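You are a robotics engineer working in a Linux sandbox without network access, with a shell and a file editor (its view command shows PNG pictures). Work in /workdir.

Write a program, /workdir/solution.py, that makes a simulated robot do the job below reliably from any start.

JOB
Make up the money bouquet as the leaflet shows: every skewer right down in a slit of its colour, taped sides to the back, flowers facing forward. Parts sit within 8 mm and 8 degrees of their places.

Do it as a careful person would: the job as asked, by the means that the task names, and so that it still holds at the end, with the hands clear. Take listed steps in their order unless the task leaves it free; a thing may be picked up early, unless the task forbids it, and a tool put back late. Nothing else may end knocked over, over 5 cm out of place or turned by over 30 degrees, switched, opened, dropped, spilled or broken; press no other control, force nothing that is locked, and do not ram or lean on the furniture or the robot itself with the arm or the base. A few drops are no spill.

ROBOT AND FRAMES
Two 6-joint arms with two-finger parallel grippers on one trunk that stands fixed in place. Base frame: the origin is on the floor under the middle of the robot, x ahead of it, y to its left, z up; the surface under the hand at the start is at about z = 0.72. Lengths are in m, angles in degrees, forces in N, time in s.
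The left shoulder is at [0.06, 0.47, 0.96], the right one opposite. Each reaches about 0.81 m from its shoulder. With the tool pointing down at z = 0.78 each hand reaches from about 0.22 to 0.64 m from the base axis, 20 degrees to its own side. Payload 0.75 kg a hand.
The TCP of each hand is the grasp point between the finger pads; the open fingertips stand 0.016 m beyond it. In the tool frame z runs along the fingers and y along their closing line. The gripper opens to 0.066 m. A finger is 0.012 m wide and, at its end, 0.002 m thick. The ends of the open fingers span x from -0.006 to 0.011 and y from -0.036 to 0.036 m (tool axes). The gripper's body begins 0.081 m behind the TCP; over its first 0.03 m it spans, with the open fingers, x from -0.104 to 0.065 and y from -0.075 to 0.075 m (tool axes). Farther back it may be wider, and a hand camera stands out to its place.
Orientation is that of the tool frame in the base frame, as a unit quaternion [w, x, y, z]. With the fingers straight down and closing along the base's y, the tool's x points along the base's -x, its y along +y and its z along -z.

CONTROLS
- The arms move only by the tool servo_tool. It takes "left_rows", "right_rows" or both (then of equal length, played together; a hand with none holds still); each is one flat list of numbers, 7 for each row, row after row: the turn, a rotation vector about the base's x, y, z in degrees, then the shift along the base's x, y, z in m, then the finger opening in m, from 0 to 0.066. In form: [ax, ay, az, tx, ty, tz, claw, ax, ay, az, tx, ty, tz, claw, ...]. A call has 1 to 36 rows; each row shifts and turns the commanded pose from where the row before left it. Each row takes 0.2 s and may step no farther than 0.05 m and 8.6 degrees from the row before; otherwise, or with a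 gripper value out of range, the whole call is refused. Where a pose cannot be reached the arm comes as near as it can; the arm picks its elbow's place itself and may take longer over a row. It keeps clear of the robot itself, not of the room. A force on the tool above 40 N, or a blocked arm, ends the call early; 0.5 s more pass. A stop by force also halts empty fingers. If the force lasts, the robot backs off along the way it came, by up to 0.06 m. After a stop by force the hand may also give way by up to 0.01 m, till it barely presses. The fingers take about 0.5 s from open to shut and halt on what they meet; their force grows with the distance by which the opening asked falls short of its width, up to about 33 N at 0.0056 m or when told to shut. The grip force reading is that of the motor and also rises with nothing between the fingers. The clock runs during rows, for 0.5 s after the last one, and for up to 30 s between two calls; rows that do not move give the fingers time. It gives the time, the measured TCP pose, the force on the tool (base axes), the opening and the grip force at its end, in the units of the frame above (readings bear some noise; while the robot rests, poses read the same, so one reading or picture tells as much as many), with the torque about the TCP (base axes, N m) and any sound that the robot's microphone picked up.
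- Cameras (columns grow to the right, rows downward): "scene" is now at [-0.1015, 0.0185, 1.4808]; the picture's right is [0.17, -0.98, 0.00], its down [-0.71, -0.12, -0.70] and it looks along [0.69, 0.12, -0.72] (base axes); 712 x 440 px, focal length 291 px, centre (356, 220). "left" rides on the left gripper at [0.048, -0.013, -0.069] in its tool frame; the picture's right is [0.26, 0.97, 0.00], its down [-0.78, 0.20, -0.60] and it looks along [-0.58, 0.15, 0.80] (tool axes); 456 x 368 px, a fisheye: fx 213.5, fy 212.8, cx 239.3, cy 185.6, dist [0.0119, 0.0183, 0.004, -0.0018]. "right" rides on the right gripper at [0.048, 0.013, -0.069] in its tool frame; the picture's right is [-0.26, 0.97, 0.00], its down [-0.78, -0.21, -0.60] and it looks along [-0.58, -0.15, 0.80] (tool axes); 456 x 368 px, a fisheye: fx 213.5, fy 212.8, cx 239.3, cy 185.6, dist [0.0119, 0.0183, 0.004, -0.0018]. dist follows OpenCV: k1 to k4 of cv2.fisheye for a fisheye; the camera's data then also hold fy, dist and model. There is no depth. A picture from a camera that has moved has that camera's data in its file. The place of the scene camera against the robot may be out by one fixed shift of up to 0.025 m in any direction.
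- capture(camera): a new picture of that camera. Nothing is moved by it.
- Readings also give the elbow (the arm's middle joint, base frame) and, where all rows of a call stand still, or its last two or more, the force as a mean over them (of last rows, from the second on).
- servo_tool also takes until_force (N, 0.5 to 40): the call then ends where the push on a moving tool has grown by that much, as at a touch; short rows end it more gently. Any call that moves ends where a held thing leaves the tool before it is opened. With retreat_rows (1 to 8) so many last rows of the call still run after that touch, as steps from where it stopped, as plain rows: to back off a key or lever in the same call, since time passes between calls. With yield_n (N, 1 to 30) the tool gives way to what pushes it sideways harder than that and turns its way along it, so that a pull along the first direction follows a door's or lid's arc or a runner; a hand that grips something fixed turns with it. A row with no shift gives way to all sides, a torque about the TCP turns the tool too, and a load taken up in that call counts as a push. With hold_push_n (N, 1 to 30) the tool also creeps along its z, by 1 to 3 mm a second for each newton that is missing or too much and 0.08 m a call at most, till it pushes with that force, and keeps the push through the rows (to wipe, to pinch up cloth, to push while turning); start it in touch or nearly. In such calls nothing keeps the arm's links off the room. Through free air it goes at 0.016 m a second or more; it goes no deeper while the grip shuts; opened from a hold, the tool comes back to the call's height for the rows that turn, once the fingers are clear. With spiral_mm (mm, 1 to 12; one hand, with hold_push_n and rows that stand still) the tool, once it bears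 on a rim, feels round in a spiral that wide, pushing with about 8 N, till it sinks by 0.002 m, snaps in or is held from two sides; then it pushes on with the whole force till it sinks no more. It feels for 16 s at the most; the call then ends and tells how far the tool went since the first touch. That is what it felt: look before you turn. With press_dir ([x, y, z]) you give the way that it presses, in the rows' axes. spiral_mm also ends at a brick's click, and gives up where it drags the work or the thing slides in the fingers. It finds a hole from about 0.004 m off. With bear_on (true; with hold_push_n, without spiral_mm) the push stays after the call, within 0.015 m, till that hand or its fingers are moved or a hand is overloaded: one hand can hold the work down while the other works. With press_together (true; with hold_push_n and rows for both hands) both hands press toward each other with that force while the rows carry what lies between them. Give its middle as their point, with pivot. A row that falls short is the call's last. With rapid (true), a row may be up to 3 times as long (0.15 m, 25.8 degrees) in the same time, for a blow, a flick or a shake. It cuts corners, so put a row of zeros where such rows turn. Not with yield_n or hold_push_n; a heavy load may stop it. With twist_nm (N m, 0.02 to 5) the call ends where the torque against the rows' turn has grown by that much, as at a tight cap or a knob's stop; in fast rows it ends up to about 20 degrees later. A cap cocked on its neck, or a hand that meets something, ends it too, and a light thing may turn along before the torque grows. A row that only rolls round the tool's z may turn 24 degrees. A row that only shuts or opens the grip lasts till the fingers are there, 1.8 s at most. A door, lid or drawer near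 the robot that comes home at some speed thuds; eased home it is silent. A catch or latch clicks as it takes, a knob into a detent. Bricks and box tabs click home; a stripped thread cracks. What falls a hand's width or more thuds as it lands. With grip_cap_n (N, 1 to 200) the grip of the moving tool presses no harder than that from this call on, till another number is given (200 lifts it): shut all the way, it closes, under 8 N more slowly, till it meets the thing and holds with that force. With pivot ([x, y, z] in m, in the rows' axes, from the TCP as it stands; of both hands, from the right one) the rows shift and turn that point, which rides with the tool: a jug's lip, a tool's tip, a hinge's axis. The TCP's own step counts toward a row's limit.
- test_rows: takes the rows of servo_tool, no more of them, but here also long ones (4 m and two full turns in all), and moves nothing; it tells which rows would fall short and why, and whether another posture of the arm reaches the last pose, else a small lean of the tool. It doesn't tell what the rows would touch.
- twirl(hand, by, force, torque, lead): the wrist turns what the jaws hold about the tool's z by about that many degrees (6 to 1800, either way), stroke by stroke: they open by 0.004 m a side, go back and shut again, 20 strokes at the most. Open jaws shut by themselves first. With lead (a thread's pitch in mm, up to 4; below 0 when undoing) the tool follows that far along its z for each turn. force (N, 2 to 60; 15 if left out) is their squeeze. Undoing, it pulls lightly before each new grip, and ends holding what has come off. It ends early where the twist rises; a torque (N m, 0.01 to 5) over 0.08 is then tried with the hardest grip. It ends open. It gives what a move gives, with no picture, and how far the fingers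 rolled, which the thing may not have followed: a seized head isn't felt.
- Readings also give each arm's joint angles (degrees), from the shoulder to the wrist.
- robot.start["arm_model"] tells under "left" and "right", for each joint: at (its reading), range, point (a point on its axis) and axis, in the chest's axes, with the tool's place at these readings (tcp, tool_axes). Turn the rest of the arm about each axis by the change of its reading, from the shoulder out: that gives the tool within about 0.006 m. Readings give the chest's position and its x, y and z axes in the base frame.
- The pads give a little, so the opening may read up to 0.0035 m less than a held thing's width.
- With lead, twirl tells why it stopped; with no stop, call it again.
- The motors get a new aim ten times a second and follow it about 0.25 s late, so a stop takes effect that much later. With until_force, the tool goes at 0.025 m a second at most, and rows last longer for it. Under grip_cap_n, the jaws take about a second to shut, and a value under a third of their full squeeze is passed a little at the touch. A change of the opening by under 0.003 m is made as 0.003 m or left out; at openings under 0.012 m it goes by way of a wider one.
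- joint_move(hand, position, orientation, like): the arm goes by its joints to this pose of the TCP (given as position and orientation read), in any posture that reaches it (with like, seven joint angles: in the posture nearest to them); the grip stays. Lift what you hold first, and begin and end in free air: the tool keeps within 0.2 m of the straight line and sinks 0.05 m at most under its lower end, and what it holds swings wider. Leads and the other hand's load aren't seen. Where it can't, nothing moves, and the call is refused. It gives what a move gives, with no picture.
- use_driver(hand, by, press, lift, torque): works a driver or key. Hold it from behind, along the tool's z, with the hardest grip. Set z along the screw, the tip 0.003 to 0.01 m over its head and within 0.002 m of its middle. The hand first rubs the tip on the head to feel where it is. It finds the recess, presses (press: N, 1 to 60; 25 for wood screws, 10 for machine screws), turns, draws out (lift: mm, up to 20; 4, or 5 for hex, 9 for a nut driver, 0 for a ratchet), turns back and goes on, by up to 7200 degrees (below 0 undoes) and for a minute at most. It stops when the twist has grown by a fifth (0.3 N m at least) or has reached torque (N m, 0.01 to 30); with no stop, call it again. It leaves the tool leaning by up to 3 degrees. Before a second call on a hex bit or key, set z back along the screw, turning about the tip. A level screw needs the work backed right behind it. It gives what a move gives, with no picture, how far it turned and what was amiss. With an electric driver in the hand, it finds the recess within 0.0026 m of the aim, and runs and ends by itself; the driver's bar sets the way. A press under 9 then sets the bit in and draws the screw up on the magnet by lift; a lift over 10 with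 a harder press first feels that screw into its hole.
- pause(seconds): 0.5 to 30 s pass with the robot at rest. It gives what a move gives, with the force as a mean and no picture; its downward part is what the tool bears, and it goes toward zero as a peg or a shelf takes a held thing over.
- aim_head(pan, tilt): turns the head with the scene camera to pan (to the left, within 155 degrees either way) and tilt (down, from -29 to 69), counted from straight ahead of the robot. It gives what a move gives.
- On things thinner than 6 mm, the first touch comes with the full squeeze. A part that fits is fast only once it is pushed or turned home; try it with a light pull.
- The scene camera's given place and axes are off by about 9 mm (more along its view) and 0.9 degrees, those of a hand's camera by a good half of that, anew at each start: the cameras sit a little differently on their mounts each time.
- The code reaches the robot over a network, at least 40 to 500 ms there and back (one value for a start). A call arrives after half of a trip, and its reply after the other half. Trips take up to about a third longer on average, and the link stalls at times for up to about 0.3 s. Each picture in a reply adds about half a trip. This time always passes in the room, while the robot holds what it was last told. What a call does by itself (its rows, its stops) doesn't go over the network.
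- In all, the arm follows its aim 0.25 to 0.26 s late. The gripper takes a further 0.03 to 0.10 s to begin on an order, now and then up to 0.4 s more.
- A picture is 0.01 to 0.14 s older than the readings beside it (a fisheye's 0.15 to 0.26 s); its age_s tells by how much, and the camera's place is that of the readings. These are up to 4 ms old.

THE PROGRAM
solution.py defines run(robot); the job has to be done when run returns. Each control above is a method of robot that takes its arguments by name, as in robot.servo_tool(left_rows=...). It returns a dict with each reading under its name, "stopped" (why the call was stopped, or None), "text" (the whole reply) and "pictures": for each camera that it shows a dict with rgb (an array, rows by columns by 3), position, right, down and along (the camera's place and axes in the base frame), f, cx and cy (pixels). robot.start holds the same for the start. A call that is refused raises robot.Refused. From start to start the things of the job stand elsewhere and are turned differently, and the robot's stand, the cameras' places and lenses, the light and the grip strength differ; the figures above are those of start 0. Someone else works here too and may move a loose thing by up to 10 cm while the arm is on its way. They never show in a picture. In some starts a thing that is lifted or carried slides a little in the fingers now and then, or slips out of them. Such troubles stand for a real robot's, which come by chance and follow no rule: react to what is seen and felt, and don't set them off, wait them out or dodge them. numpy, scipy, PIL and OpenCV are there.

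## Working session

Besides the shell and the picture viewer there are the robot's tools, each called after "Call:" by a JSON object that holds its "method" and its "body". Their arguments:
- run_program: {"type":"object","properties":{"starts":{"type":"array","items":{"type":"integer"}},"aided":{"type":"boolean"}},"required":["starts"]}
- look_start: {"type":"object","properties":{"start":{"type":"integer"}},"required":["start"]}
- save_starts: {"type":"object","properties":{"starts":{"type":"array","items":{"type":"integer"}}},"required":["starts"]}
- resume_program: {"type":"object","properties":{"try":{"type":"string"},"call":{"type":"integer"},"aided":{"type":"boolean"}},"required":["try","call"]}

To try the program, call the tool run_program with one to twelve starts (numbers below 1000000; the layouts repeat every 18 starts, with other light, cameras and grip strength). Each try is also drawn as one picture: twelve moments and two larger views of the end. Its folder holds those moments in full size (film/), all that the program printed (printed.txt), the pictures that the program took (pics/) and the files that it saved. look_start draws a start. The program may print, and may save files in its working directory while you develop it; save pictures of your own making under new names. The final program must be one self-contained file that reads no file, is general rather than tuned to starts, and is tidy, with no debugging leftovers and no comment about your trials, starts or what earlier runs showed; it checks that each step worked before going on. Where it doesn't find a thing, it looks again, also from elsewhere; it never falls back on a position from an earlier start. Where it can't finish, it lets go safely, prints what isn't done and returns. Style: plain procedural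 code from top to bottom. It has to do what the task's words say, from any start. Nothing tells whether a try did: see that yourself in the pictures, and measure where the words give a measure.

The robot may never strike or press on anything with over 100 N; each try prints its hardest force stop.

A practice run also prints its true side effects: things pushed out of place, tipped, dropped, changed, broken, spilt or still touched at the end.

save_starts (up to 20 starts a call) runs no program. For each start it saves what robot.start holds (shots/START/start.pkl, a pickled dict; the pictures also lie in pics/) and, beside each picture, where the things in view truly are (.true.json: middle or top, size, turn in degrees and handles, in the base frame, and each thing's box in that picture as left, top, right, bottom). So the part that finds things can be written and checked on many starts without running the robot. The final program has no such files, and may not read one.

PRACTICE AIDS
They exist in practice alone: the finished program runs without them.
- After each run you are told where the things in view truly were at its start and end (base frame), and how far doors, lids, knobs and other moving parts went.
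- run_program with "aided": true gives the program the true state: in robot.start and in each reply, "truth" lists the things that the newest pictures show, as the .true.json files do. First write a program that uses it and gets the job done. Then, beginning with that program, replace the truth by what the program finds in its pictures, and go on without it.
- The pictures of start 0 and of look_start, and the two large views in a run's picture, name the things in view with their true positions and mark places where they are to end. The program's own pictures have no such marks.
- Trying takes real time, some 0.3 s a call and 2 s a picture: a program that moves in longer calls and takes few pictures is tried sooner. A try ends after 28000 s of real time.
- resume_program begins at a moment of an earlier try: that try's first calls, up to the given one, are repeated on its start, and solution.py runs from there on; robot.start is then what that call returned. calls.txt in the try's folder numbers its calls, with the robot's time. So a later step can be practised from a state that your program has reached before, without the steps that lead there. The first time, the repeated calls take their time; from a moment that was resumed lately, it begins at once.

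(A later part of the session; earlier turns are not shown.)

```bash
cd /workdir && cat src/e_route.py src/f_look.py
```

```text
# ---------------------------------------------------------------- choosing grasps

def grasps(kind):
    """Ways to take a part: the tool's pose in the part's frame, the opening to come with, and a style.

    'front' and 'edge' pinch the skewer's edges, 'face' pinches the body's faces.
    """
    _, length, body, width, thickness = KINDS[kind]
    found, own_body = [], obstacles(part_boxes(kind, np.eye(4))[1:])
    for height in np.arange(body - 0.012, 0.015, -0.005):
        for heading, pitch, roll in product((0, 180), range(-60, 61, 10), (0, 180)):
            style = 'front' if heading == roll == 0 and pitch >= 10 and height > 0.04 else 'edge'
            if style == 'edge' and (pitch % 20 or round((body - 0.012 - height) / 0.005) % 2):
                continue
            G = frame(aimed(heading, pitch, roll), (0, 0, height)) @ frame(p=(0, 0, -0.005))
            if hand_clearance('left', [G], own_body, 0.006) > 0.003:
                found.append({'G': G, 'claw': 0.022, 'style': style, 'height': height})
    for height in np.linspace(length - 0.02, body + 0.02, int((length - body) / 0.045) + 1):
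        for angle, roll in product(range(-30, 211, 15), (0, 180)):
            R = aimed(90, angle, roll)
            if abs(R[2, 2]) < 0.75 or height > length - 0.04:
                spot = STICK_HALF[0] - thickness / 2, -R[1, 2] * max(width / 2 - 0.02, 0), height
                found.append({'G': frame(R, spot) @ frame(p=(0, 0, -0.005)), 'claw': thickness + 0.022, 'style': 'face',
                              'height': height})
    return found


def backed(T, by):
    return T @ frame(p=(0, 0, -by))


def raised(T, by):
    return T @ frame(p=(0, 0, by))


def strain(hand, q):
    """How awkward a posture is: near the end of a joint's range, stretched, or with a nearly straight wrist."""
    motor = q - W['offset'][hand]
    slack = np.r_[motor - JOINT_LOW, JOINT_HIGH - motor, abs(motor[4]) - LEAST_BEND]
    return np.maximum(0.2 - slack, 0).sum() * 3 + max(0.8 - q[2], 0)


def manage(hand, poses, scene, claw, least):
    """The arm's best way through some tool poses: a cost and the first posture, or None."""
    ways = []
    for bend in (1, -1):
        path = []
        for T in poses:
            path.append(posture(hand, T, bend))
            if path[-1] is None:
                break
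        if path[-1] is not None and abs(np.diff(path, axis=0)).max(initial=0) < 1:
            room = clearance(hand, path, scene, claw).min()
            if room > least:
                ways.append((max(strain(hand, q) for q in path) + 0.002 / (room - least + 0.002), path[0]))
    return min(ways, key=first, default=None)


def first(entry):
    return entry[0]


def slit_frame(slit):
    _, x, y, back, left = SLITS[slit]
    return W['plate'] @ frame(spin(1, back) @ spin(0, -left), (x / 1000, y / 1000, 0))


def before_slit(slit):
    """Where a part waits before it goes to its slit."""
    return shifted(raised(slit_frame(slit), 0.03), W['plate'][:3, 0] * -0.02)


def loose(kind, grasp):
    """The opening at which the fingers just let go."""
    return 0.014 if grasp['style'] != 'face' else KINDS[kind][4] + 0.009


def way_in(part, slit, hand, grasp, scene):
    """Cost, waiting posture and the depth to which this grasp can put the part into the slit; or None."""
    S, G, claw = slit_frame(slit), grasp['G'], loose(part['kind'], grasp)
    for depth in (0.038, 0.034, 0.03, 0.026, 0.022, 0.018):
        low = raised(S, -depth) @ G
        if hand_clearance(hand, [low, backed(low, 0.02)], scene, claw) > 0.002:
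            way = manage(hand, [before_slit(slit) @ G, S @ G, low, backed(low, 0.05)], scene, claw, 0.0015)
            return way and (way[0] + 50 * (0.038 - depth) + 4 * grasp['height'], way[1], depth)
    return None


def ways_in(part, slit):
    scene, ways = surroundings(without=part), []
    for hand, grasp in product(HANDS, W['grasps'][part['kind']]):
        way = way_in(part, slit, hand, grasp, scene)
        if way:
            ways.append((way[0], hand, grasp))
    return sorted(ways, key=first)


def lift_of(part):
    """The move that frees a part: out of its slit along the skewer, else straight up."""
    return part['pose'][:3, 2] * (part['sunk'] + 0.018) if part['sunk'] else UP * 0.045


def way_out(part, hand, grasp, scene):
    T = part['pose'] @ grasp['G']
    if hand_clearance(hand, [T, backed(T, 0.025)], scene, grasp['claw']) < 0.001:
        return None
    return manage(hand, [backed(T, 0.055), backed(T, 0.025), T, shifted(T, lift_of(part))], scene, grasp['claw'], 0.001)


def ways_out(part):
    scene, ways = surroundings(without=part), []
    for hand, grasp in product(HANDS, W['grasps'][part['kind']]):
        way = way_out(part, hand, grasp, scene)
        if way:
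            ways.append((way[0], hand, grasp))
    return sorted(ways, key=first)


def hands_apart(giver, gives, takes):
    """The least gap between the hands while one grasp gives way to another."""
    gaps = []
    for out, come in ((0, 0), (0, 0.03), (0, 0.06), (0.03, 0), (0.06, 0)):
        a, b = hand_balls(giver, gives['claw']), hand_balls(OTHER[giver], takes['claw'])
        d = cdist(apply(backed(gives['G'], out), a[:, :3]), apply(backed(takes['G'], come), b[:, :3]))
        gaps.append((d - a[:, 3:] - b[:, 3]).min())
    return min(gaps)


def meeting(part, giver, gives, takes, tries=250):
    """A place over the table to pass a part on: a cost, the part's pose, the giver's and the taker's posture."""
    taker, scene, best = OTHER[giver], surroundings(without=part), None
    balls, middle = part_balls(part['kind'], np.eye(4)), frame(p=(0, 0, -KINDS[part['kind']][1] / 2))
    for attempt in range(tries):
        if best and attempt % 2:
            H = best[1] @ nudge(RANDOM.normal(size=6) * np.repeat([0.15, 0.015], 3))
        else:
            hand, G = (giver, gives['G']) if attempt % 4 else (taker, takes['G'])
            R = aimed(-SIDE[hand] * RANDOM.uniform(0, 90), RANDOM.uniform(-10, 80), RANDOM.uniform(-180, 180)) @ G[:3, :3].T
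            H = frame(R, RANDOM.uniform((0.27, -0.15, 0.87), (0.5, 0.15, 1.08))) @ middle
        give, take = H @ gives['G'], H @ takes['G']
        a = manage(giver, [give, backed(give, 0.06)], scene, gives['claw'], 0.02)
        b = a and manage(taker, [backed(take, 0.06), take], scene, takes['claw'], 0.02)
        if not b or (distance(apply(H, balls[:, :3]), scene) - balls[:, 3]).min() < 0.025:
            continue
        centre = apply(inverse(W['plate']) @ H, -middle[:3, 3])
        cost = a[0] + b[0] + 3 * max(centre[2] - 0.1, 0) + 5 * max(-0.13 - centre[0], 0) + 0.2 * (1 - H[2, 2])
        if best is None or cost < best[0]:
            arms = [arm_balls(hand, q, 0.04) for hand, q in ((giver, a[1]), (taker, posture(taker, take, np.sign(b[1][4]))))]
            gaps = cdist(arms[0][0][0], arms[1][0][0]) - arms[0][1][:, None] - arms[1][1]
            if min(gaps[:10].min(), gaps[:, :10].min()) > 0.03:
                best = cost, H, a[1], b[1]
    return best


PASS_COST = 0.8


def onward(part, slit, hand, grasp, ins, twice):
    """The cheapest way from a grasp into the slit: its cost, and the grasps by which the part is passed on."""
    way = way_in(part, slit, hand, grasp, surroundings(without=part))
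    options = [(way[0], [])] if way else []
    for cost, takes in [(cost, takes) for cost, h, takes in ins if h != hand][:20]:
        apart = hands_apart(hand, grasp, takes)
        if apart > 0.007:
            options.append((cost + PASS_COST + 0.002 / apart, [takes]))
    own = [(cost, takes) for cost, h, takes in ins if h == hand][:4]
    if twice and own and min(options, key=first, default=[9])[0] > own[0][0] + 2 * PASS_COST:
        for between in W['grasps'][part['kind']][::3]:
            there = hands_apart(hand, grasp, between)
            for cost, takes in own if there > 0.01 else ():
                back = hands_apart(OTHER[hand], between, takes)
                if back > 0.01:
                    options.append((cost + 2 * PASS_COST + 0.004 / there + 0.004 / back, [between, takes]))
    return sorted(options, key=first)


def workable(part, hand, chain):
    """Whether there is a place for each passing on in a chain of grasps."""
    for gives, takes in zip(chain, chain[1:]):
        if not meeting(part, hand, gives, takes, 100):
            return False
        hand = OTHER[hand]
    return True


def best_pick(part, slit, ins):
    """The cost, hand and grasp with which to pick a part up for a slit; or None."""
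    outs, options = ways_out(part), []
    for twice, count in ((False, 60), (True, 3)):
        for hand in HANDS:
            for cost, _, grasp in [way for way in outs if way[1] == hand][:count]:
                options += [(cost + more, hand, [grasp] + chain) for more, chain in onward(part, slit, hand, grasp, ins, twice)[:3]]
    return next(((cost, hand, chain) for cost, hand, chain in sorted(options, key=first)[:15] if workable(part, hand, chain)), None)


# ---------------------------------------------------------------- looking

def around(centre, near, far, count=350):
    """Places for a camera round a point, mostly above it."""
    ways = unit(RANDOM.normal(size=(count, 3)) + (-0.4, 0, 0.5))
    return centre + ways * RANDOM.uniform(near, far, (count, 1))


def in_sight(hand, q, targets, scene):
    """Which of the targets the hand's camera sees at posture q."""
    camera = forward(hand, q) @ camera_in_tool(hand)
    ways, far = unit(targets - camera[:3, 3]), norm(targets - camera[:3, 3])
    steps = np.minimum(np.arange(0.022, far.max(), 0.006), far[:, None] - 0.012)
    line = camera[:3, 3] + ways[:, None] * steps[..., None]
    fingers = hand_balls(hand, W['reply'][hand + '_opening'])[:42]
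    own = cdist(line[:, :20].reshape(-1, 3), apply(forward(hand, q), fingers[:, :3])) - fingers[:, 3]
    return ((distance(line, scene).min(1) > 0.003) & (own.reshape(len(line), -1).min(1) > 0.001)
            & (ways @ camera[:3, 2] > 0.7))


def viewpoints(hand, targets, eyes, rate, sight, room=0.02):
    """Postures, best first, from which the hand's camera sees the targets; rate(q, eye) gives their cost."""
    centre, mount, options = targets.mean(0), camera_in_tool(hand)[:3, 3], []
    for eye in np.repeat(eyes, 3, 0):
        x, y, z = unit(centre - eye)
        R = aimed(np.degrees(np.arctan2(y, x)), -np.degrees(np.arcsin(z)), RANDOM.uniform(-180, 180))
        R = R @ spin(1, RANDOM.uniform(-5, 20))
        for bend in (1, -1):
            q = posture(hand, frame(R, eye - R @ mount), bend)
            if q is not None:
                options.append((rate(q, eye) + strain(hand, q), q))
    options, scene, seen = sorted(options, key=first), surroundings(hand), []
    for cost, q in options:
        if len(seen) >= 12 or seen and cost > min(seen, key=first)[0]:
            break
        if clearance(hand, q, scene, W['reply'][hand + '_opening'])[0] > room:
            share = in_sight(hand, q, targets, sight).mean()
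            if share > 0.45:
                seen.append((cost + 3 * (1 - share), q))
    return [q for _, q in sorted(seen, key=first)]


def look(hand, targets, eyes, rate, sight=None, room=0.02):
    """Go to a good viewpoint and take a picture; None if there is none."""
    for q in viewpoints(hand, targets, eyes, rate, sight or surroundings(hand), room)[:2]:
        try:
            travel(hand, q)
        except Trouble:
            continue
        play(hand, [])
        return picture(hand)
    return None


def effort(hand, q):
    return norm((q - joints(hand)) * JOINT_REACH)


def park(hand):
    """Take a hand out of the other's way."""
    place = np.array([0.3, 0.46 * SIDE[hand], 1.13])
    if norm(tool(hand)[:3, 3] - place) > 0.06:
        options = [posture(hand, frame(aimed(-heading * SIDE[hand], pitch, roll), place), bend) for heading, pitch, roll, bend
                   in product((-30, 0, 30, 60), (0, 30, 60), range(-180, 180, 45), (1, -1))]
        travel(hand, min((q for q in options if q is not None), key=lambda q: effort(hand, q) + strain(hand, q)))


def plate_targets():
    return apply(W['plate'], [(x, y, 0.004) for x in (-0.025, 0, 0.03) for y in (-0.04, 0, 0.04)])


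def sight_plate(pic, reach=0.0):
    """Measure a hand camera's pose against the plate, searching within reach first; None if it is not seen well."""
    plate, doubt, reaches = W['plate'], (0.01, 0.002), (4, 3, 2, 1.5)
    if reach:
        quality, plate = match_plate(pic, plate, reach)
        if quality < 0.4:
            return None
        doubt, reaches = (0.1, 0.02), (8, 6, 4, 3, 2, 1.5, 1.5)
    camera, information, count = fit_plate(pic, inverse(plate) @ pic['camera'], doubt, reaches)
    return (camera, information, count) if count > (70 if reach else 30) else None


def learn_from(pic, sighting):
    note_view(pic['name'], pic['motors'], *sighting[:2])
    spots = [(0.016, y, 0) for y in (-0.02, 0, 0.02)] + [(x, y, 0) for x in (-0.012, 0) for y in (-0.018, 0.018)]
    white = np.median(sample(pic['image'], project(pic, spots, sighting[0])), 0)
    if white.max() < 245:
        W['whites'][pic['name']].append(white / white.mean())


def find_plate():
    """A first guess of the plate's place, from the head's camera."""
    for pan, tilt in ((0, 48), (-25, 45), (25, 45), (0, 30)):
        take_reply(W['robot'].aim_head(pan=pan, tilt=tilt))
        play('left', [], rest=2)
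        quality, plate = match_plate(picture('scene'), frame(p=(0.5, 0, PLATE_HEIGHT)), 0.35, 0.002, (1,), range(-20, 21, 5))
        if quality > 0.6:
            return plate
    raise Trouble('the wrapped foot is not in sight')


def unexplored(height):
    """Boxes for the table's sides, as long as it is not known what stands there."""
    return [box(W['plate'], (-0.25, -1, -0.1), (0.3, 1, height))] + [
        box(W['plate'], (-0.22, y, -0.1), (0.3, y + 0.8, 0.18)) for y in (-0.97, 0.17)]


def learn_the_arms():
    """View the plate from many postures, first from safely high, and calibrate the arms on it; gives the pictures."""
    pictures = []
    for height, near, far, count in ((0.24, 0.3, 0.42, 2), (-0.01, 0.13, 0.3, 7)):
        for hand in HANDS:
            park(OTHER[hand])
            for _ in range(count):
                W['racks'] = []
                sight, W['racks'] = surroundings(hand), unexplored(height)
                done = np.array([joints(hand)] + [motors for h, motors, _, _ in W['views'] if h == hand])
                eyes = around(W['plate'][:3, 3], near, far)
                pic = look(hand, plate_targets(), eyes[unit(eyes - W['plate'][:3, 3])[:, 2] > 0.5],
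                           lambda q, eye: 3 * norm(eye - W['plate'][:3, 3]) - 0.4 * norm((done - q) * (2, 2, 2, 1, 1, 1)).min(),
                           sight, 0.03)
                sighting = pic and sight_plate(pic, 0.12 if len(done) < 3 else 0.04)
                if sighting:
                    learn_from(pic, sighting)
                    calibrate()
                    pictures.append(pic)
    if min(sum(view[0] == hand for view in W['views']) for hand in HANDS) < 4:
        raise Trouble('the plate could not be seen well enough')
    return pictures


def survey_pictures():
    """Pictures of both sides of the table, from the front, from between the racks and from above."""
    pictures, zones = [], W['racks']
    for hand in HANDS[::-1]:
        park(OTHER[hand])
        side = np.array([1, SIDE[hand], 1])
        targets = apply(W['plate'], [side * (x, 0.26, 0) for x in (-0.15, -0.1, -0.05, 0, 0.05)])
        for wish in ((-0.2, 0.02, 0.08), (-0.1, 0.05, 0.14), (-0.25, 0.14, 0.16), (-0.22, 0.33, 0.3), (-0.02, 0.46, 0.28)):
            wish, W['racks'] = apply(W['plate'], side * wish), []
            sight, W['racks'] = surroundings(hand), zones
            pictures.append(look(hand, targets, wish + RANDOM.normal(size=(300, 3)) * 0.05,
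                                 lambda q, eye: 10 * norm(eye - wish) + 0.3 * effort(hand, q), sight))
    return [pic for pic in pictures if pic]
```

```bash
cd /workdir && cat src/g_stick.py src/h_handle.py dev/dbg.py dev/x7.py dev/x6.py dev/mk.sh dev/state.py dev/stops.py
```

```text
# ---------------------------------------------------------------- measuring a skewer

def chroma(pic, colours):
    """Red over green and green over blue, as logarithms, with the camera's colour cast taken out."""
    whites = W['whites'].get(pic['name'])
    level = np.log(colours / (np.median(whites, 0) if whites else 1) + 8)
    return level[..., 0] - level[..., 1], level[..., 1] - level[..., 2]


def like_stick(pic, colours, kind):
    """How much colours are like a bamboo skewer's, or a daisy's stem's (0 to 1)."""
    a, b = chroma(pic, colours)
    if 'daisy' in kind:
        return np.exp(-((a + 0.24) / 0.17) ** 2 - ((b - 0.58) / 0.3) ** 2)
    return np.exp(-((a - 0.21) / 0.17) ** 2 - ((b - a - 0.32) / 0.2) ** 2)


def ridge(like, half, flank):
    """By how much a stripe of this half width (in columns) stands out from both its flanks."""
    u = np.arange(-int(half + flank) - 1, int(half + flank) + 2)
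    inner = np.clip(half + 0.5 - abs(u), 0, 1)
    outer = np.clip(half + flank + 0.5 - abs(u), 0, 1) - inner
    mean = [ndimage.correlate1d(like, w / w.sum(), axis=-1, mode='nearest') for w in (inner, outer * (u < 0), outer * (u > 0))]
    return mean[0] - np.maximum(mean[1], mean[2])


def stick_end(like, s, near, reach, sign):
    """Where, within reach of near, the stick's colour begins (sign 1) or ends (-1) along the line; None if unclear."""
    inside, outside = [np.mean([np.roll(like, -way * k) for k in range(1, count)], 0) for way, count in ((sign, 14), (-sign, 8))]
    step = np.where(abs(s - near) < reach, inside - outside, 0)
    best = step.argmax()
    return s[best] if step[best] > 0.3 and outside[best] < 0.4 * inside[best] else None


def find_stick(pic, T, kind, span, reach, swing):
    """Find a skewer near where pose T puts it, up to reach aside and swing (radians) askew.

    span is the stretch of it that may be in view. Gives rays to two points of its middle line, to its point and to
    where it meets the body (those two may be None); or None if it is not found.
    """
    eye, cell, body = pic['camera'][:3, 3], 0.0003, KINDS[kind][2]
    middle = np.mean(span)
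    view = unit(apply(T, (0, 0, middle)) - eye)
    across = unit(np.cross(T[:3, 2], view))
    s, u = np.arange(-reach - 0.01, body + reach + 0.01, 0.0006), np.arange(-1, 1, cell)
    u = u[abs(u) < reach + swing * np.ptp(span) / 2 + 0.007]

    def point(s, u):
        return T[:3, 3] + np.multiply.outer(s, T[:3, 2]) + np.multiply.outer(u, across)

    colours = sample(pic['image'], project(pic, point(*np.meshgrid(s, u, indexing='ij'))))
    like = like_stick(pic, colours, kind)
    pixel = norm(point(middle, 0) - eye) / pic['f']
    half = max(abs(across @ T[:3, :2]) @ STICK_HALF, pixel)
    stripes = np.float32(np.maximum(ridge(like, half / cell, max(0.002, 2 * pixel) / cell), 0))
    rows, best = (s > span[0]) & (s < span[1]), (0, 0, 0)
    for slope in np.arange(-swing, swing + 1e-9, 0.005):
        columns = np.arange(len(u)) + (slope * (s[rows] - middle) / cell)[:, None]
        score = sample(stripes, np.stack(np.broadcast_arrays(columns, np.flatnonzero(rows)[:, None]), -1)).mean(0)
        score *= (abs(u) < reach) * (1 - 0.3 * (u / reach) ** 2) * (1 - 0.2 * (slope / swing) ** 2)
        best = max(best, (score.max(), u[score.argmax()], slope))
    line = best[1] + best[2] * (s - middle)
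    path = np.stack([(line - u[0]) / cell, np.arange(len(s))], -1)
    strength = sample(stripes, path) * rows
    if (strength > 0.15).sum() * 0.0006 < min(0.016, 0.6 * np.ptp(span)):
        return None
    core, ends = sample(np.float32(like), path), []
    light = sample(colours, path).max(1)
    for near, sign in ((0, 1), (body, -1)):
        at = stick_end(core, s, near, reach + 0.002, sign)
        if sign > 0:
            clear = at is not None and span[0] < 0.01 and np.interp(at - 0.003, s, light) > 12
        else:
            clear = unit(view @ T[:3, :2])[0] > 0.5 and 'daisy' not in kind
        ends.append(at if clear else None)
    marks = np.interp((0.12, 0.88), np.cumsum(strength) / strength.sum(), s)
    return [None if at is None else unit(point(at, np.interp(at, s, line)) - eye) for at in (*marks, *ends)]


def fit_stick(kind, T, sightings, shift, swing):
    """The pose near T that agrees best with sightings (eye, rays), and how uncertain it is across and along."""
    _, _, body, _, thickness = KINDS[kind]
    pivot = frame(p=(0, 0, body / 2))

    def posed(x):
        return T @ pivot @ nudge([x[0], x[1], 0, *x[2:]]) @ inverse(pivot)

    def misfit(x):
        P, misses = inverse(posed(x)), list(x / np.repeat([swing, shift], [2, 3]))
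        for eye, ways in sightings:
            eye = apply(P, eye)
            error = 0.0002 + 0.0015 * norm(eye - pivot[:3, 3])
            for k, way in enumerate(ways):
                if way is None:
                    continue
                way = P[:3, :3] @ way
                flat = norm(way[:2])
                if k < 2:
                    misses.append((eye[0] * way[1] - eye[1] * way[0]) / flat / error)
                elif k == 2:
                    misses.append((eye[2] - way[2] * (eye[:2] @ way[:2]) / flat ** 2 - 0.0005) * flat / 1.5 / error)
                else:
                    edge = STICK_HALF[0] - thickness / 2
                    misses.append((eye[2] + way[2] * (edge - eye[0]) / way[0] - body) * flat / 4 / error)
        return np.array(misses)

    fit = least_squares(misfit, np.zeros(5), x_scale=[0.02, 0.02, 0.001, 0.001, 0.001], loss='soft_l1', f_scale=1.5)
    spread = np.linalg.inv(fit.jac.T @ fit.jac)
    return posed(fit.x), np.sqrt(np.linalg.eigvalsh(spread[2:4, 2:4])[-1]), np.sqrt(spread[4, 4]), abs(fit.fun[5:]).max()


def bare_span(part):
    """The stretch of a part's skewer that is neither in a slit nor behind the body."""
    return part['sunk'] + 0.005, KINDS[part['kind']][2] - (0.02 if 'daisy' in part['kind'] else 0.002)


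def view_stick(part, hand, earlier, extra=()):
    """Take a picture of a part's skewer, from another side than the earlier ones (places of the eye)."""
    T, (low, high) = pose_of(part), bare_span(part)
    targets = apply(T, [(0, 0, s) for s in np.linspace(low - 0.003, min(high, low + 0.05), 6)])
    centre = targets.mean(0)
    sides = [unit(np.cross(T[:3, 2], eye - centre)) for eye in earlier]

    def rate(q, eye):
        side = np.cross(T[:3, 2], unit(eye - centre))
        return (0.8 * effort(hand, q) + 6 * norm(eye - centre) + 3 * max(0.8 - side @ side, 0)
                + 2.5 * max([(unit(side) @ other) ** 2 for other in sides], default=0))

    sight = surroundings(hand, without=part, extra=part_boxes(part['kind'], T)[1:])
    return look(hand, np.vstack([targets, *extra]), around(centre, 0.11, 0.26), rate, sight)


def examine(part, hand, shift, swing, by_plate=False):
    """Measure a part's pose with a hand's camera, and the holder's if it helps; False if it is not where expected."""
    guess, eyes, sightings, missed = pose_of(part), [], [], 0
    for turn_ in range(-1 if part['hand'] else 0, 5):
        if turn_ < 0:
            pic = picture(part['hand'])
        else:
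            pic = view_stick(part, hand, eyes, [plate_targets()[1::2]] if by_plate else ())
            if pic is None:
                return False
            if by_plate:
                set_by_plate(pic)
        ways = find_stick(pic, guess, part['kind'], bare_span(part), 3 * shift, 3 * swing)
        if ways or turn_ >= 0:
            eyes.append(pic['camera'][:3, 3])
        if not ways:
            missed += turn_ >= 0
            if missed > 2:
                return False
            continue
        sightings.append((pic['camera'][:3, 3], ways))
        T, across, along, worst = fit_stick(part['kind'], guess, sightings, shift, swing)
        if across < 0.0008 and (along < 0.0015 or part['sunk']) and worst < 4:
            set_pose(part, T)
            return True
    return False


def set_by_plate(pic):
    """Take a camera's pose from the plate in its picture, where that is well seen."""
    sighting = sight_plate(pic)
    if sighting:
        pic['camera'] = W['plate'] @ sighting[0]
    return sighting


def set_pose(part, T):
    if part['hand']:
        part['hold'] = inverse(tool(part['hand'])) @ T
    part['pose'] = T


# ---------------------------------------------------------------- handling

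GENTLE_GRIP = 10


def close_on(part, hand, grasp):
    """Come up to a part along the fingers and take hold of it."""
    T, thickness = pose_of(part) @ grasp['G'], KINDS[part['kind']][4]
    if not glide(hand, backed(T, 0.008)):
        raise Trouble('the hand met something')
    home_in(hand, T, T[:3, 2], 0.0012, tries=3)
    before, soft = pose_of(part), grasp['style'] == 'face' and thickness > 0.01
    grip(hand, 0.0, grip_cap_n=GENTLE_GRIP if soft else 200)
    opening = grip(hand, 0.0)
    if opening < (0.006 if soft else 0.0015 if grasp['style'] != 'face' else -1):
        raise Trouble('the fingers closed on nothing')
    # The pads square the part up and centre it between them.
    hold = inverse(tool(hand)) @ before
    axis = 0 if grasp['style'] == 'face' else 1
    squared = nudge([*np.cross(hold[:3, axis], (0, np.sign(hold[1, axis]), 0)), 0, 0, 0])[:3, :3] @ hold[:3, :3]
    spot = (grasp['G'] @ frame(p=(0, 0, 0.005)))[:3, 3]
    return frame(squared, apply(hold, spot) * (1, 0, 1) - squared @ spot)


def pick_up(part, hand, grasp):
    grip(hand, grasp['claw'], grip_cap_n=200)
    way = way_out(part, hand, grasp, surroundings(without=part))
    if not way:
        raise Trouble('the grasp is out of reach')
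    travel(hand, way[1])
    hold, lift = close_on(part, hand, grasp), lift_of(part)
    T, force = tool(hand), 2.5 * unit(lift) * bool(part['sunk'])
    part.update(hand=hand, hold=hold, grasp=grasp, sunk=0)
    if not glide(hand, shifted(T, lift), 0.006, learn=0, force=force) or (tool(hand)[:3, 3] - T[:3, 3]) @ unit(lift) < 0.03:
        raise Trouble('the skewer sticks')


def as_held(part):
    return dict(part['grasp'], G=inverse(part['hold']))


def let_go(hand, opening, by):
    """Open the fingers and draw them back."""
    grip(hand, opening, grip_cap_n=200)
    glide(hand, backed(tool(hand), by), learn=0.3)


def pass_on(part, takes):
    """Pass a part to the other hand, which is to take it by this grasp."""
    giver, taker = part['hand'], OTHER[part['hand']]
    place = meeting(part, giver, as_held(part), takes)
    if not place:
        raise Trouble('no place to pass it on')
    park(taker)
    travel(giver, place[2])
    grip(taker, takes['claw'], grip_cap_n=200)
    if not examine(part, taker, 0.005, 0.06):
        raise Trouble('it is not in the hand as expected')
    T = pose_of(part) @ takes['G']
    way = manage(taker, [backed(T, 0.06), T], surroundings(without=part), takes['claw'], 0.01)
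    if not way:
        raise Trouble('the grasp is out of reach')
    travel(taker, way[1])
    hold, opening = close_on(part, taker, takes), part['grasp']['claw']
    part.update(hand=taker, hold=hold, grasp=takes)
    let_go(giver, opening, 0.06)
    park(giver)


def tip_in(slit, part):
    """The skewer's point in the slit's frame."""
    return (inverse(slit_frame(slit)) @ pose_of(part))[:3, 3]


def put_in(part, slit):
    hand, S = part['hand'], slit_frame(slit)
    way = way_in(part, slit, hand, as_held(part), surroundings(without=part))
    if not way:
        raise Trouble('the slit is out of reach')
    park(OTHER[hand])
    travel(hand, way[1])
    if not examine(part, OTHER[hand], 0.004, 0.05, by_plate=True):
        raise Trouble('it is not in the hand as expected')

    def over(height):
        return raised(S, height) @ inverse(part['hold'])

    for attempt in range(4):
        glide(hand, over(0.012))
        for _ in range(2):
            home_in(hand, over(0.004), -S[:3, 2], 0.0007, part['hold'][:3, 3], tries=4)
            pic = picture(OTHER[hand])
            ways = set_by_plate(pic) and find_stick(pic, pose_of(part), part['kind'], bare_span(part), 0.004, 0.04)
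            if ways:
                set_pose(part, fit_stick(part['kind'], pose_of(part), [(pic['camera'][:3, 3], ways)], 0.001, 0.01)[0])
            if norm(tip_in(slit, part)[:2] * (1, 0.6)) < 0.001:
                break
        glide(hand, over(-0.014), 0.004, learn=0)
        if tip_in(slit, part)[2] < -0.007:
            break
    else:
        raise Trouble('the skewer does not find its slit')
    glide(hand, over(-way[2]), 0.004, learn=0, force=-1.0 * S[:3, 2])
    part.update(pose=raised(S, tip_in(slit, part)[2]), hand=None, sunk=SLIT_DEPTH, slit=slit)
    let_go(hand, loose(part['kind'], part['grasp']), 0.05)
    part['pose'] = raised(S, -SLIT_DEPTH)


# ---- development wrappers
import builtins, pickle, time, copy
np.set_printoptions(precision=1, suppress=True, linewidth=200)
LAST={}
LOGF=open('log.txt','w'); REC=[]
def log(*a): builtins.print(*a,file=LOGF,flush=True)
_follow=follow
def follow(hand,path,step=0.03,**o):
    b=joints(hand); ok=_follow(hand,path,step,**o); r=W['reply']
    REC.append(('move',hand,b,path[-1],W['command'][hand],W['motors'][hand],W['way'][hand].copy(),W['offset'][hand].copy(),r[hand+'_force'],r[hand+'_torque'],ok))
    T=forward(hand,path[-1])
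    if W.get('verbose',1) or not ok: log('  mv',hand[0],'t',r['time'],'to',T[:3,3]*1000,'err',(tool(hand)[:3,3]-T[:3,3])*1000,np.degrees(rotvec(tool(hand)[:3,:3]@T[:3,:3].T)),'F',r[hand+'_force'],'w',r[hand+'_opening'],r.get('sound',''),'' if ok else ('STOP',r['stopped'],[r[k] for k in r if 'out of reach' in k]))
    return ok
_picture=picture; PICS=[]
def picture(name):
    p=_picture(name); p['index']=sum(r[0]=='pic' for r in REC)
    REC.append(('pic',name,p['camera'].copy(),{h:tool(h) for h in HANDS},dict(motors={h:W['motors'][h].copy() for h in HANDS},truth=LAST.get('truth'),parts=copy.deepcopy(W.get('parts')),note=W.get('doing'),plate=W.get('plate'))))
    return p
def truth(cam='scene',key=''):
    r=W['robot'].capture(camera=cam); REC.append(('pic',cam,None,{h:tool(h) for h in HANDS},r.get('truth')))
    return [t for t in r.get('truth',[]) if key in t['name']]
def brief(t): return (t['name'][:8],t['centre'],t['yaw'],t['tilt'],t['foot_top_z'])
def dump(): pickle.dump((REC,{k:v for k,v in W.items() if k not in('robot','reply')}),open('rec.pkl','wb'))
class Spy:
    def __init__(s,r): s.r=r; s.start=r.start; s.Refused=r.Refused
    def __getattr__(s,k):
        def f(**a):
            r=getattr(s.r,k)(**a); LAST['calls']=LAST.get('calls',0)+1
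            if k=='capture': LAST['truth']=r.get('truth')
            if r.get('sound'): log('SOUND',r.get('time'),r['sound'])
            return r
        return f
def run(robot):
    try: experiment(Spy(robot))
    except Exception:
        import traceback; log(traceback.format_exc())
    finally: dump()
def near(cam,key,p):
    t=truth(cam,key)
    return brief(min(t,key=lambda t:norm(np.subtract(t['centre'],p)*[1,1,0.2]))) if t else None

NAMES={'banknote':'note','yellow w':'wafers','green cr':'crackers','purple sweet on':'sweet','black ow':'owl','blue gre':'greeting','red silk':'red daisy','orange s':'orange daisy'}
def kind_of(t): return next((v for k,v in NAMES.items() if t['name'].startswith(k) and 'carton' not in t['name']),None)
def true_part(t):
    kind=kind_of(t)
    if not kind: return None
    _,L,b,w,th=KINDS[kind]
    R=spin(2,t['yaw']+90)@spin(1,-t['tilt'] if t['tilt']>30 else 0)
    return dict(kind=kind,hand=None,sunk=RACK_DEPTH*(t['tilt']<30),slit=None,pose=frame(R,t['centre'])@frame(p=(th/2-0.0012,0,-L/2)))
def vs_truth(part,tr=None):
    tr=[t for t in (tr or LAST.get('truth') or []) if kind_of(t)==part['kind']]
    if not tr: return 'no truth'
    _,L,b,w,th=KINDS[part['kind']]; T=pose_of(part); c=apply(T,(0.0012-th/2,0,L/2)); t=min(tr,key=lambda t:norm(t['centre']-c))
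    return 'true-est %s tilt %d/%.0f yaw %d z0 %.0f'%((t['centre']-c)*1000,t['tilt'],np.degrees(np.arccos(T[2,2])),t['yaw'],t['foot_top_z'][0]*1000)
def gname(g):
    G=g['G']; z=G[:3,2]
    return '%s(s%.0f,%s%.0f,%s)'%(g['style'],g['height']*1000,'p' if g['style']!='face' else 'a',np.degrees(np.arctan2(-z[2],z[0] if g['style']!='face' else z[1])),'u' if G[2,0]<0 else 'f')
def checkpoint(tag=''):
    n=LAST.get('calls',0); REC.append(('check',n,copy.deepcopy({k:v for k,v in W.items() if k not in('robot','reply','grasps')}))); log('CHECK',n,tag,'t',W['reply']['time'],'real %.0f cpu %.0f'%(time.time()-T0,time.process_time()))
T0=time.time()
def wrap(name,after):
    f=globals()[name]
    def g(*a,**k):
        r=f(*a,**k); after(r,*a,**k); return r
    globals()[name]=g
def after_find(r,pic,T,kind,span,reach,swing):
    REC.append(('find',pic['index'],pic['camera'].copy(),T.copy(),kind,span,reach,swing,r))
wrap('find_stick',after_find)
def after_fit(r,kind,T,s,*a):
    d=gap(T,r[0]); log('   fit',len(s),'rot',np.degrees(d[:3]),'tip',d[3:]*1000,'sd %.1f %.1f worst %.1f'%(r[1]*1000,r[2]*1000,r[3]),[''.join('-' if w is None else '+' for w in ways[2:]) for _,ways in s])
wrap('fit_stick',after_fit)
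wrap('examine',lambda r,part,hand,*a,**k: log('  examine',hand[0],r,'pic',sum(x[0]=='pic' for x in REC)-1,vs_truth(part)))
wrap('grip',lambda r,hand,o,**k: o<0.001 and not k and log('  grip',hand[0],r,W['reply'][hand+'_gripper_force']))
wrap('tip_in',lambda r,slit,part: log('   tip',r*1000,'F',W['reply'][part['hand']+'_force'],'w',W['reply'][part['hand']+'_opening']))
def experiment(robot):
    wake(robot); W['verbose']=0; W.update(STATE); W['grasps']={k:grasps(k) for k in KINDS}; P=W['plate']
    W['command']={h:command_for(h,joints(h),0) for h in HANDS}
    W['parts']=sorted([p for p in map(true_part,robot.start['truth']) if p],key=lambda p:p['pose'][0,3])
    W['racks']=[box(P,(-0.162,-0.32,-0.1),(0.12,-0.205,-0.045)),box(P,(-0.162,0.215,-0.1),(0.12,0.3,-0.045)),box(P,(-0.25,0.37,-0.1),(0.3,1,0.06))]
    for slit in range(12):
        checkpoint(slit)
        part=next(p for p in W['parts'] if KINDS[p['kind']][0]==SLITS[slit][0] and p['slit'] is None)
        ins=ways_in(part,slit); cost,hand,chain=best_pick(part,slit,ins)
        park(OTHER[hand]); grip(hand,0.04); examine(part,hand,0.004,0.03)
        cost,hand,chain=best_pick(part,slit,ins); log('SLIT',slit,part['kind'],hand,'%.1f'%cost,' > '.join(map(gname,chain)))
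        park(OTHER[hand]); pick_up(part,hand,chain[0])
        for takes in chain[1:]: pass_on(part,takes)
        put_in(part,slit); picture(OTHER[part['hand'] or hand]); picture('scene'); log('  placed',vs_truth(part))
def experiment(robot):
    wake(robot); W['verbose']=0; t0=time.time()
    for h in HANDS: glide(h,shifted(tool(h),UP*0.08),0.025); grip(h,0.04)
    W['plate']=find_plate(); log(W['plate'][:3,3]*1000)
    pics=learn_the_arms(); log(len(pics),W['plate'][:3,3]*1000,np.degrees(np.arctan2(W['plate'][1,0],W['plate'][0,0])),time.time()-t0,W['reply']['time'])
    f=calibrate(); log('rms',np.sqrt(np.mean(f.fun[28:]**2)),{h:np.degrees(W['offset'][h]) for h in HANDS},{h:np.round(np.array(W['whites'][h])*100).astype(int).tolist() for h in HANDS})
    W['doing']='survey'; survey_pictures(); log(time.time()-t0,W['reply']['time'])
    for h in HANDS: park(h)
    picture('scene')
#!/bin/bash
cd /workdir; cat src/*.py dev/dbg.py "$@" > solution.py; python3 -m py_compile solution.py
"""state.py RUN [checkpoint index] -> dev/st.py with the embedded state"""
import sys,pickle,base64,glob,zlib
run=glob.glob(f'/workdir/runs/{sys.argv[1]}*')[0]; REC,w=pickle.load(open(run+'/rec.pkl','rb'))
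if len(sys.argv)>2:
    c=[r for r in REC if r[0]=='check' and r[1]==int(sys.argv[2])][-1]; w=c[2]
else: w={k:w[k] for k in ('offset','mount_error','plate','whites','views')}
open('/workdir/dev/st.py','w').write('import base64,zlib\nSTATE=pickle.loads(zlib.decompress(base64.b64decode(%r)))\n'%base64.b64encode(zlib.compress(pickle.dumps(w))))
import pickle,sys,glob,numpy as np
np.set_printoptions(precision=0,suppress=True,linewidth=200)
for r in glob.glob(f'/workdir/runs/{sys.argv[1]}*'):
    REC,w=pickle.load(open(f'{r}/rec.pkl','rb'))
    for m in REC:
        if m[0]=='move' and (not m[-1] or m[2][4]*m[3][4]<0 or abs(m[3]-m[5]-m[7]).max()>0.1): print(m[1][0],m[-1],np.degrees(m[2]-m[7]),np.degrees(m[3]-m[7]),np.degrees(m[5]))
```

```bash
cd /workdir && cat dev/lib.py dev/finds.py dev/v6.py; ls runs; ls runs/018_start0; cat runs/018_start0/log.txt | head -120
```

```text
import sys,glob,json,pickle,time
_src=''.join(open(f).read() for f in sorted(glob.glob('/workdir/src/*.py')))
open('/tmp/all_src.py','w').write(_src)
exec(compile(_src,'/tmp/all_src.py','exec'))
from PIL import Image
np.set_printoptions(precision=2,suppress=True,linewidth=200)
def load(path):
    path=path.replace('.png','').replace('.json','')
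    c=json.load(open(path+'.json')); c={k:(np.array(v) if isinstance(v,list) else v) for k,v in c.items()}
    c['rgb']=np.array(Image.open(path+'.png').convert('RGB')); c['image']=c['rgb'].astype(np.float32); c['camera']=given_camera(c); c['file']=path; return c
def show(im,scale=1,out='/workdir/pics/z.png'):
    im=np.clip(im,0,255).astype(np.uint8)
    if scale!=1: im=cv2.resize(im,None,fx=scale,fy=scale,interpolation=cv2.INTER_CUBIC)
    Image.fromarray(im).save(out)
def tile(ims,cols):
    h=max(i.shape[0] for i in ims); w=max(i.shape[1] for i in ims); M=np.zeros((h*((len(ims)+cols-1)//cols),w*cols,3),np.uint8)
    for k,i in enumerate(ims):
        i=np.clip(i,0,255); i=np.dstack([i]*3) if i.ndim==2 else i
        M[(k//cols)*h:(k//cols)*h+i.shape[0],(k%cols)*w:(k%cols)*w+i.shape[1]]=i
    return M
def dots(im,uv,col,scale=1,r=1):
    for u in np.reshape(uv,(-1,2)):
        if np.all(abs(u)<3000): cv2.circle(im,tuple(np.round(((u+0.5)*scale-0.5)*16).astype(int)),r*16,col,-1,cv2.LINE_AA,4)
def big(pic,scale): return cv2.resize(pic['rgb'],None,fx=scale,fy=scale,interpolation=cv2.INTER_CUBIC)
def runlog(run):
    """(pic file, last reply) pairs from an xlib log"""
    L=pickle.load(open(f'/workdir/runs/{run}/log.pkl','rb')); files=[f for f in sorted(glob.glob(f'/workdir/runs/{run}/pics/*.png')) if '/000_' not in f]
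    out=[]; last=None
    for t,r in L:
        if t=='move': last=r
        if t.startswith('cap'): out.append((files[len(out)],last))
    return out
def fresh(start):
    s=pickle.load(open(f'/workdir/shots/{start}/start.pkl','rb'))
    W.update(offset={h:np.zeros(6) for h in HANDS},mount_error={h:np.zeros(6) for h in HANDS},views=[],mount={h:inverse(forward(h,read_joints(s,h)))@given_camera(s['pictures'][h]) for h in HANDS})
    return s
def recpics(run):
    """pictures of a dbg run, with calibrated cameras and both tool poses"""
    run=glob.glob(f'/workdir/runs/{run}*')[0]; REC,w=pickle.load(open(run+'/rec.pkl','rb')); W.update(w)
    files=[f for f in sorted(glob.glob(run+'/pics/*.png'),key=lambda f:int(f.split('/')[-1].split('_')[0])) if '/000_' not in f]; out=[]
    for f,r in zip(files,[r for r in REC if r[0]=='pic']):
        p=load(f); p['name']=r[1]; p['tools']=r[3]; p['extra']=r[4]
        if r[2] is not None: p['camera']=r[2]
        elif r[1] in HANDS: p['camera']=r[3][r[1]]@camera_in_tool(r[1])
        out.append(p)
    return out
def rectify(p,T,xr,yr,cell,tick=0.02):
    """plane z=0 of frame T; columns x, rows -y"""
    X,Y=np.meshgrid(np.arange(*xr,cell),np.arange(yr[1],yr[0],-cell)); im=sample(p['image'],project(p,apply(T,np.dstack([X,Y,0*X])))); im=np.ascontiguousarray((255*(np.clip(im,0,255)/255)**0.6).astype(np.uint8)); ov=im.copy()
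    for x in np.arange(np.ceil(xr[0]/tick)*tick,xr[1],tick): u=int(round((x-xr[0])/cell)); cv2.line(ov,(u,0),(u,9999),(255,255,0) if abs(x)<1e-6 else (0,255,255),1); cv2.putText(im,'%d'%round(x*1000),(u+1,10),0,0.35,(255,0,0)); cv2.putText(ov,'%d'%round(x*1000),(u+1,10),0,0.35,(255,0,0))
    for y in np.arange(np.ceil(yr[0]/tick)*tick,yr[1],tick): v=int(round((yr[1]-y)/cell)); cv2.line(ov,(0,v),(9999,v),(255,255,0) if abs(y)<1e-6 else (0,255,255),1); cv2.putText(im,'%d'%round(y*1000),(1,v-1),0,0.35,(255,0,0)); cv2.putText(ov,'%d'%round(y*1000),(1,v-1),0,0.35,(255,0,0))
    return cv2.addWeighted(im,0.7,ov,0.3,0)
NAMES={'banknote':'note','yellow w':'wafers','green cr':'crackers','purple sweet on':'sweet','black ow':'owl','blue gre':'greeting','red silk':'red daisy','orange s':'orange daisy'}
def truths(start):
    seen={}
    for f in glob.glob(f'/workdir/shots/{start}/pics/*.true.json'):
        t=json.load(open(f))
        for x in (t if isinstance(t,list) else t['things']): seen[x['name'],tuple(x['centre'])]=x
    return list(seen.values())
def true_part(t):
    kind=next((v for k,v in NAMES.items() if t['name'].startswith(k)),None)
    if not kind: return None
    _,L,b,w,th=KINDS[kind]
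    R=spin(2,t['yaw']+90)@spin(1,-t['tilt'] if t['tilt']>30 else 0)
    return dict(kind=kind,hand=None,sunk=RACK_DEPTH*(t['tilt']<30),pose=frame(R,t['centre'])@frame(p=(th/2-0.0015,0,-L/2)))
def true_world(start):
    s=fresh(start); T=truths(start); f=next(t for t in T if t['name'].startswith('wrapped'))['centre']
    W['plate']=frame(p=(f[0]-0.049,f[1],0.8)); W['parts']=sorted([p for p in map(true_part,T) if p],key=lambda p:p['pose'][0,3]); P=W['plate']
    W['racks']=[box(P,(-0.162,-0.32,-0.1),(0.12,-0.205,-0.045)),box(P,(-0.162,0.215,-0.1),(0.12,0.3,-0.045)),box(P,(-0.25,0.37,-0.1),(0.3,1,0.06))]
    W['motors']={h:read_joints(s,h) for h in HANDS}; W['reply']=s; return s
def gname(g):
    G=g['G']; z=G[:3,2]
    return '%s(s%.0f,%s%.0f,%s)'%(g['style'],g['height']*1000,'p' if g['style']!='face' else 'a',np.degrees(np.arctan2(-z[2],z[0] if g['style']!='face' else z[1])),'u' if G[2,0]<0 else 'f')
"""finds.py RUN first last [redo]: strips of the find_stick calls"""
exec(open('/workdir/dev/lib.py').read())
run=glob.glob(f'/workdir/runs/{sys.argv[1]}*')[0]; REC,w=pickle.load(open(run+'/rec.pkl','rb')); P=recpics(sys.argv[1]); ims=[]
for r in REC:
    if r[0]!='find' or not int(sys.argv[2])<=r[1]<=int(sys.argv[3]): continue
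    _,i,cam,T,kind,span,reach,swing,ways=r; p=P[i]; p['camera']=cam; eye=cam[:3,3]; mid=apply(T,[0,0,np.mean(span)])
    if len(sys.argv)>4: ways=find_stick(p,T,kind,span,reach,swing)
    e=unit(np.cross(T[:3,2],mid-eye)); c=0.0004; s,u=np.meshgrid(np.arange(0.125,-0.02,-c),np.arange(-0.02,0.02,c),indexing='ij')
    raw=sample(p['image'],project(p,T[:3,3]+s[...,None]*T[:3,2]+u[...,None]*e)); im=np.ascontiguousarray((255*(raw/255)**0.7).astype(np.uint8))
    cv2.putText(im,'%d%s %.0f %.0f'%(i,p['name'][0],np.degrees(np.arccos(e@T[:3,1])),norm(mid-eye)*1000),(1,358),0,0.4,(255,255,0)); im[12::25,50]=(0,255,255); im[312,47:54]=(0,255,255)
    n=np.cross(e,T[:3,2])
    for k,wy in enumerate(ways or []):
        if wy is None: continue
        X=eye+wy*((T[:3,3]-eye)@n)/(wy@n)-T[:3,3]; dots(im,[(X@e+0.02)/c,(0.125-X@T[:3,2])/c],(255,0,0) if k<2 else (0,0,255),r=2)
    ims.append(im)
show(tile(ims,min(len(ims),18)))
exec(open('/workdir/dev/lib.py').read())
fresh(0); W['grasps']={k:grasps(k) for k in KINDS}
for st in map(int,sys.argv[1:]):
    true_world(st); print('=== start',st,W['plate'][:3,3])
    for slit in range(12):
        t0=time.time()
        cands=[p for p in W['parts'] if KINDS[p['kind']][0]==SLITS[slit][0] and not p.get('placed')]
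        if not cands: continue
        p=cands[0]; I=ways_in(p,slit); b=best_pick(p,slit,I)
        if b:
            h=b[1] if len(b[2])%2 else OTHER[b[1]]
            print(slit,p['kind'][:6],'%.1f'%b[0],b[1][0].upper(),' > '.join(map(gname,b[2])),'d%.0f'%(1000*way_in(p,slit,h,b[2][-1],surroundings(without=p))[2]),'%.1fs'%(time.time()-t0))
        else: print(slit,p['kind'],'NONE',len(I),len(ways_out(p)))
        p['pose']=raised(slit_frame(slit),-SLIT_DEPTH); p['placed']=True
002_start6
003_start0
004_start0
004_start4
004_start9
005_start0
006_start0
007_start0
008_start0
009_start0
010_start0
011_start0
012_start0
013_start0
014_start0
015_start0
016_start0
016_start7
017_start0
018_start0
calls.txt
film
film.png
log.txt
pics
printed.txt
rec.pkl
solution.py
CHECK 0 0 t 0.0 real 0 cpu 1
   fit 1 rot [-0.1 -0.2  0. ] tip [-0.1 -3.1 -8.4] sd 4.0 2.0 worst 0.6 ['-+']
   fit 2 rot [ 0.2 -1.2  0. ] tip [ 4. -2. -6.] sd 0.6 2.7 worst 2.2 ['-+', '-+']
  examine l True pic 1 true-est [-1.5  2.4  6. ] tilt 1/1 yaw -90 z0 726
SLIT 0 note left 0.8 front(s72,p30,u)
  grip l 0.0046 32.5
   fit 1 rot [-0.6 -1.2  0. ] tip [3.3 0.6 4.8] sd 4.0 2.8 worst 0.1 ['+-']
   fit 2 rot [-1.   1.3 -0. ] tip [-0.9 -0.2  7.9] sd 0.8 0.8 worst 2.0 ['+-', '++']
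  examine r True pic 3 true-est [-1.4 -2.9 -4.9] tilt 15/15 yaw -90 z0 834
   fit 1 rot [ 0.1 -0.1  0. ] tip [0.2 0.6 0.5] sd 1.0 0.8 worst 0.8 ['++']
   tip [1.4 1.8 6.4] F [0.4, 0.3, 1.8] w 0.0046
   fit 1 rot [ 0.2 -0.1  0. ] tip [0.7 0.4 0.6] sd 1.0 0.9 worst 1.2 ['++']
   tip [-1.4 -1.1  4.3] F [-1.0, -1.1, 1.3] w 0.0046
   tip [  0.4   0.7 -15.1] F [0.5, -1.0, 1.0] w 0.0046
   tip [  3.    1.4 -31.1] F [-1.3, 1.7, 10.7] w 0.0046
  placed true-est [-3.1 -1.1 -1.2] tilt 13/14 yaw -90 z0 764
CHECK 42 1 t 107.7 real 92 cpu 8
  mv r t 114.8 to [ 300. -460. 1130.] err [ 191.   259.7 -135.6] [ 10.5 -29.8  51.2] F [1.4, 1.0, -1.2] w 0.0659  ('STOP', None, ['row 12 (row 12: joint 4 at its end (1 is at the shoulder); short by 0.005 m and 2.0 degrees)'])
   fit 1 rot [-0.3 -0.6  0. ] tip [ 1.9 -0.8  0. ] sd 4.0 4.0 worst 0.2 ['--']
   fit 2 rot [ 1.1 -1.1  0. ] tip [ 0.9 -2.7  0.8] sd 0.5 1.7 worst 0.3 ['--', '-+']
  examine l True pic 9 true-est [ 1.4  5.2 -0.8] tilt 1/2 yaw -90 z0 726
SLIT 1 note left 1.1 face(s226,a135,u)
  grip l 0.0 33.2
   fit 1 rot [-0.6 -0.  -0. ] tip [0.6 3.6 2.9] sd 2.7 0.8 worst 0.3 ['++']
  mv r t 186.9 to [476.6  11.6 906. ] err [-86.6  46.9 -44.1] [ 41.   65.  -96.9] F [-0.3, -2.4, 0.3] w 0.0659  ('STOP', None, ['row 20 (row 20: joint 4 at its end (1 is at the shoulder); short by 0.004 m and 1.0 degrees)'])
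  mv r t 188.2 to [476.6  11.6 906. ] err [-89.6  58.2 -42.3] [ 43.   68.  -94.8] F [-0.7, -2.8, 1.2] w 0.0659  ('STOP', None, ['row 2 (row 2: joint 4 at its end (1 is at the shoulder); short by 0.006 m and 2.0 degrees)'])
  mv r t 205.3 to [483.  -43.9 916.2] err [ 31.9  90.  346.5] [ 12.5 -54.8 -31.8] F [-0.7, 0.3, -0.6] w 0.0659  ('STOP', None, ['row 28 (row 28: joint 6 at its end (1 is at the shoulder); short by 0.01 m and 4.0 degrees)'])
   fit 2 rot [-0.7  0.3  0. ] tip [2.9 4.7 3.5] sd 0.4 0.7 worst 1.8 ['++', '+-']
  examine r True pic 12 true-est [-1.8 -1.2 -5.8] tilt 20/20 yaw -87 z0 817
   tip [-0.6  0.1  3.8] F [7.1, -3.0, -0.4] w 0.0
   tip [  1.5   0.  -15.2] F [-1.4, -0.1, 0.4] w 0.0
   tip [  4.6  -1.4 -28.3] F [2.9, 2.5, 11.0] w 0.0
  placed true-est [-0.7  2.5 -2.6] tilt 20/20 yaw -86 z0 757
CHECK 86 2 t 232.7 real 202 cpu 15
   fit 1 rot [0. 0. 0.] tip [ 0.9 -0.4 -0. ] sd 4.0 4.0 worst 0.0 ['--']
   fit 2 rot [ 0.4 -0.2  0. ] tip [ 0.4 -1.5  1.8] sd 0.4 1.7 worst 0.2 ['--', '-+']
  examine l True pic 17 true-est [-0.   2.4 -1.8] tilt 1/0 yaw -90 z0 726
SLIT 2 note left 2.1 face(s226,a75,f) > front(s52,p30,u)
  grip l 0.0 32.8
   fit 1 rot [ 0.1 -0.2  0. ] tip [-1.  5.  1.] sd 2.2 1.4 worst 0.0 ['++']
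   fit 2 rot [-0.1 -0.1 -0. ] tip [-0.1  5.3  1.3] sd 0.3 0.6 worst 1.2 ['++', '+-']
  examine r True pic 20 true-est [-0.3  1.6 -5. ] tilt 49/49 yaw 22 z0 806
  grip r 0.0 26.3
Traceback (most recent call last):
  File "solution.py", line 1383, in run
    try: experiment(Spy(robot))
         ~~~~~~~~~~^^^^^^^^^^^^
  File "solution.py", line 1438, in experiment
    for takes in chain[1:]: pass_on(part,takes)
                            ~~~~~~~^^^^^^^^^^^^
  File "solution.py", line 1305, in pass_on
    hold, opening = close_on(part, taker, takes), part['grasp']['claw']
                    ~~~~~~~~^^^^^^^^^^^^^^^^^^^^
  File "solution.py", line 1257, in close_on
    raise Trouble('the fingers closed on nothing')
<run_path>.Trouble: the fingers closed on nothing
```

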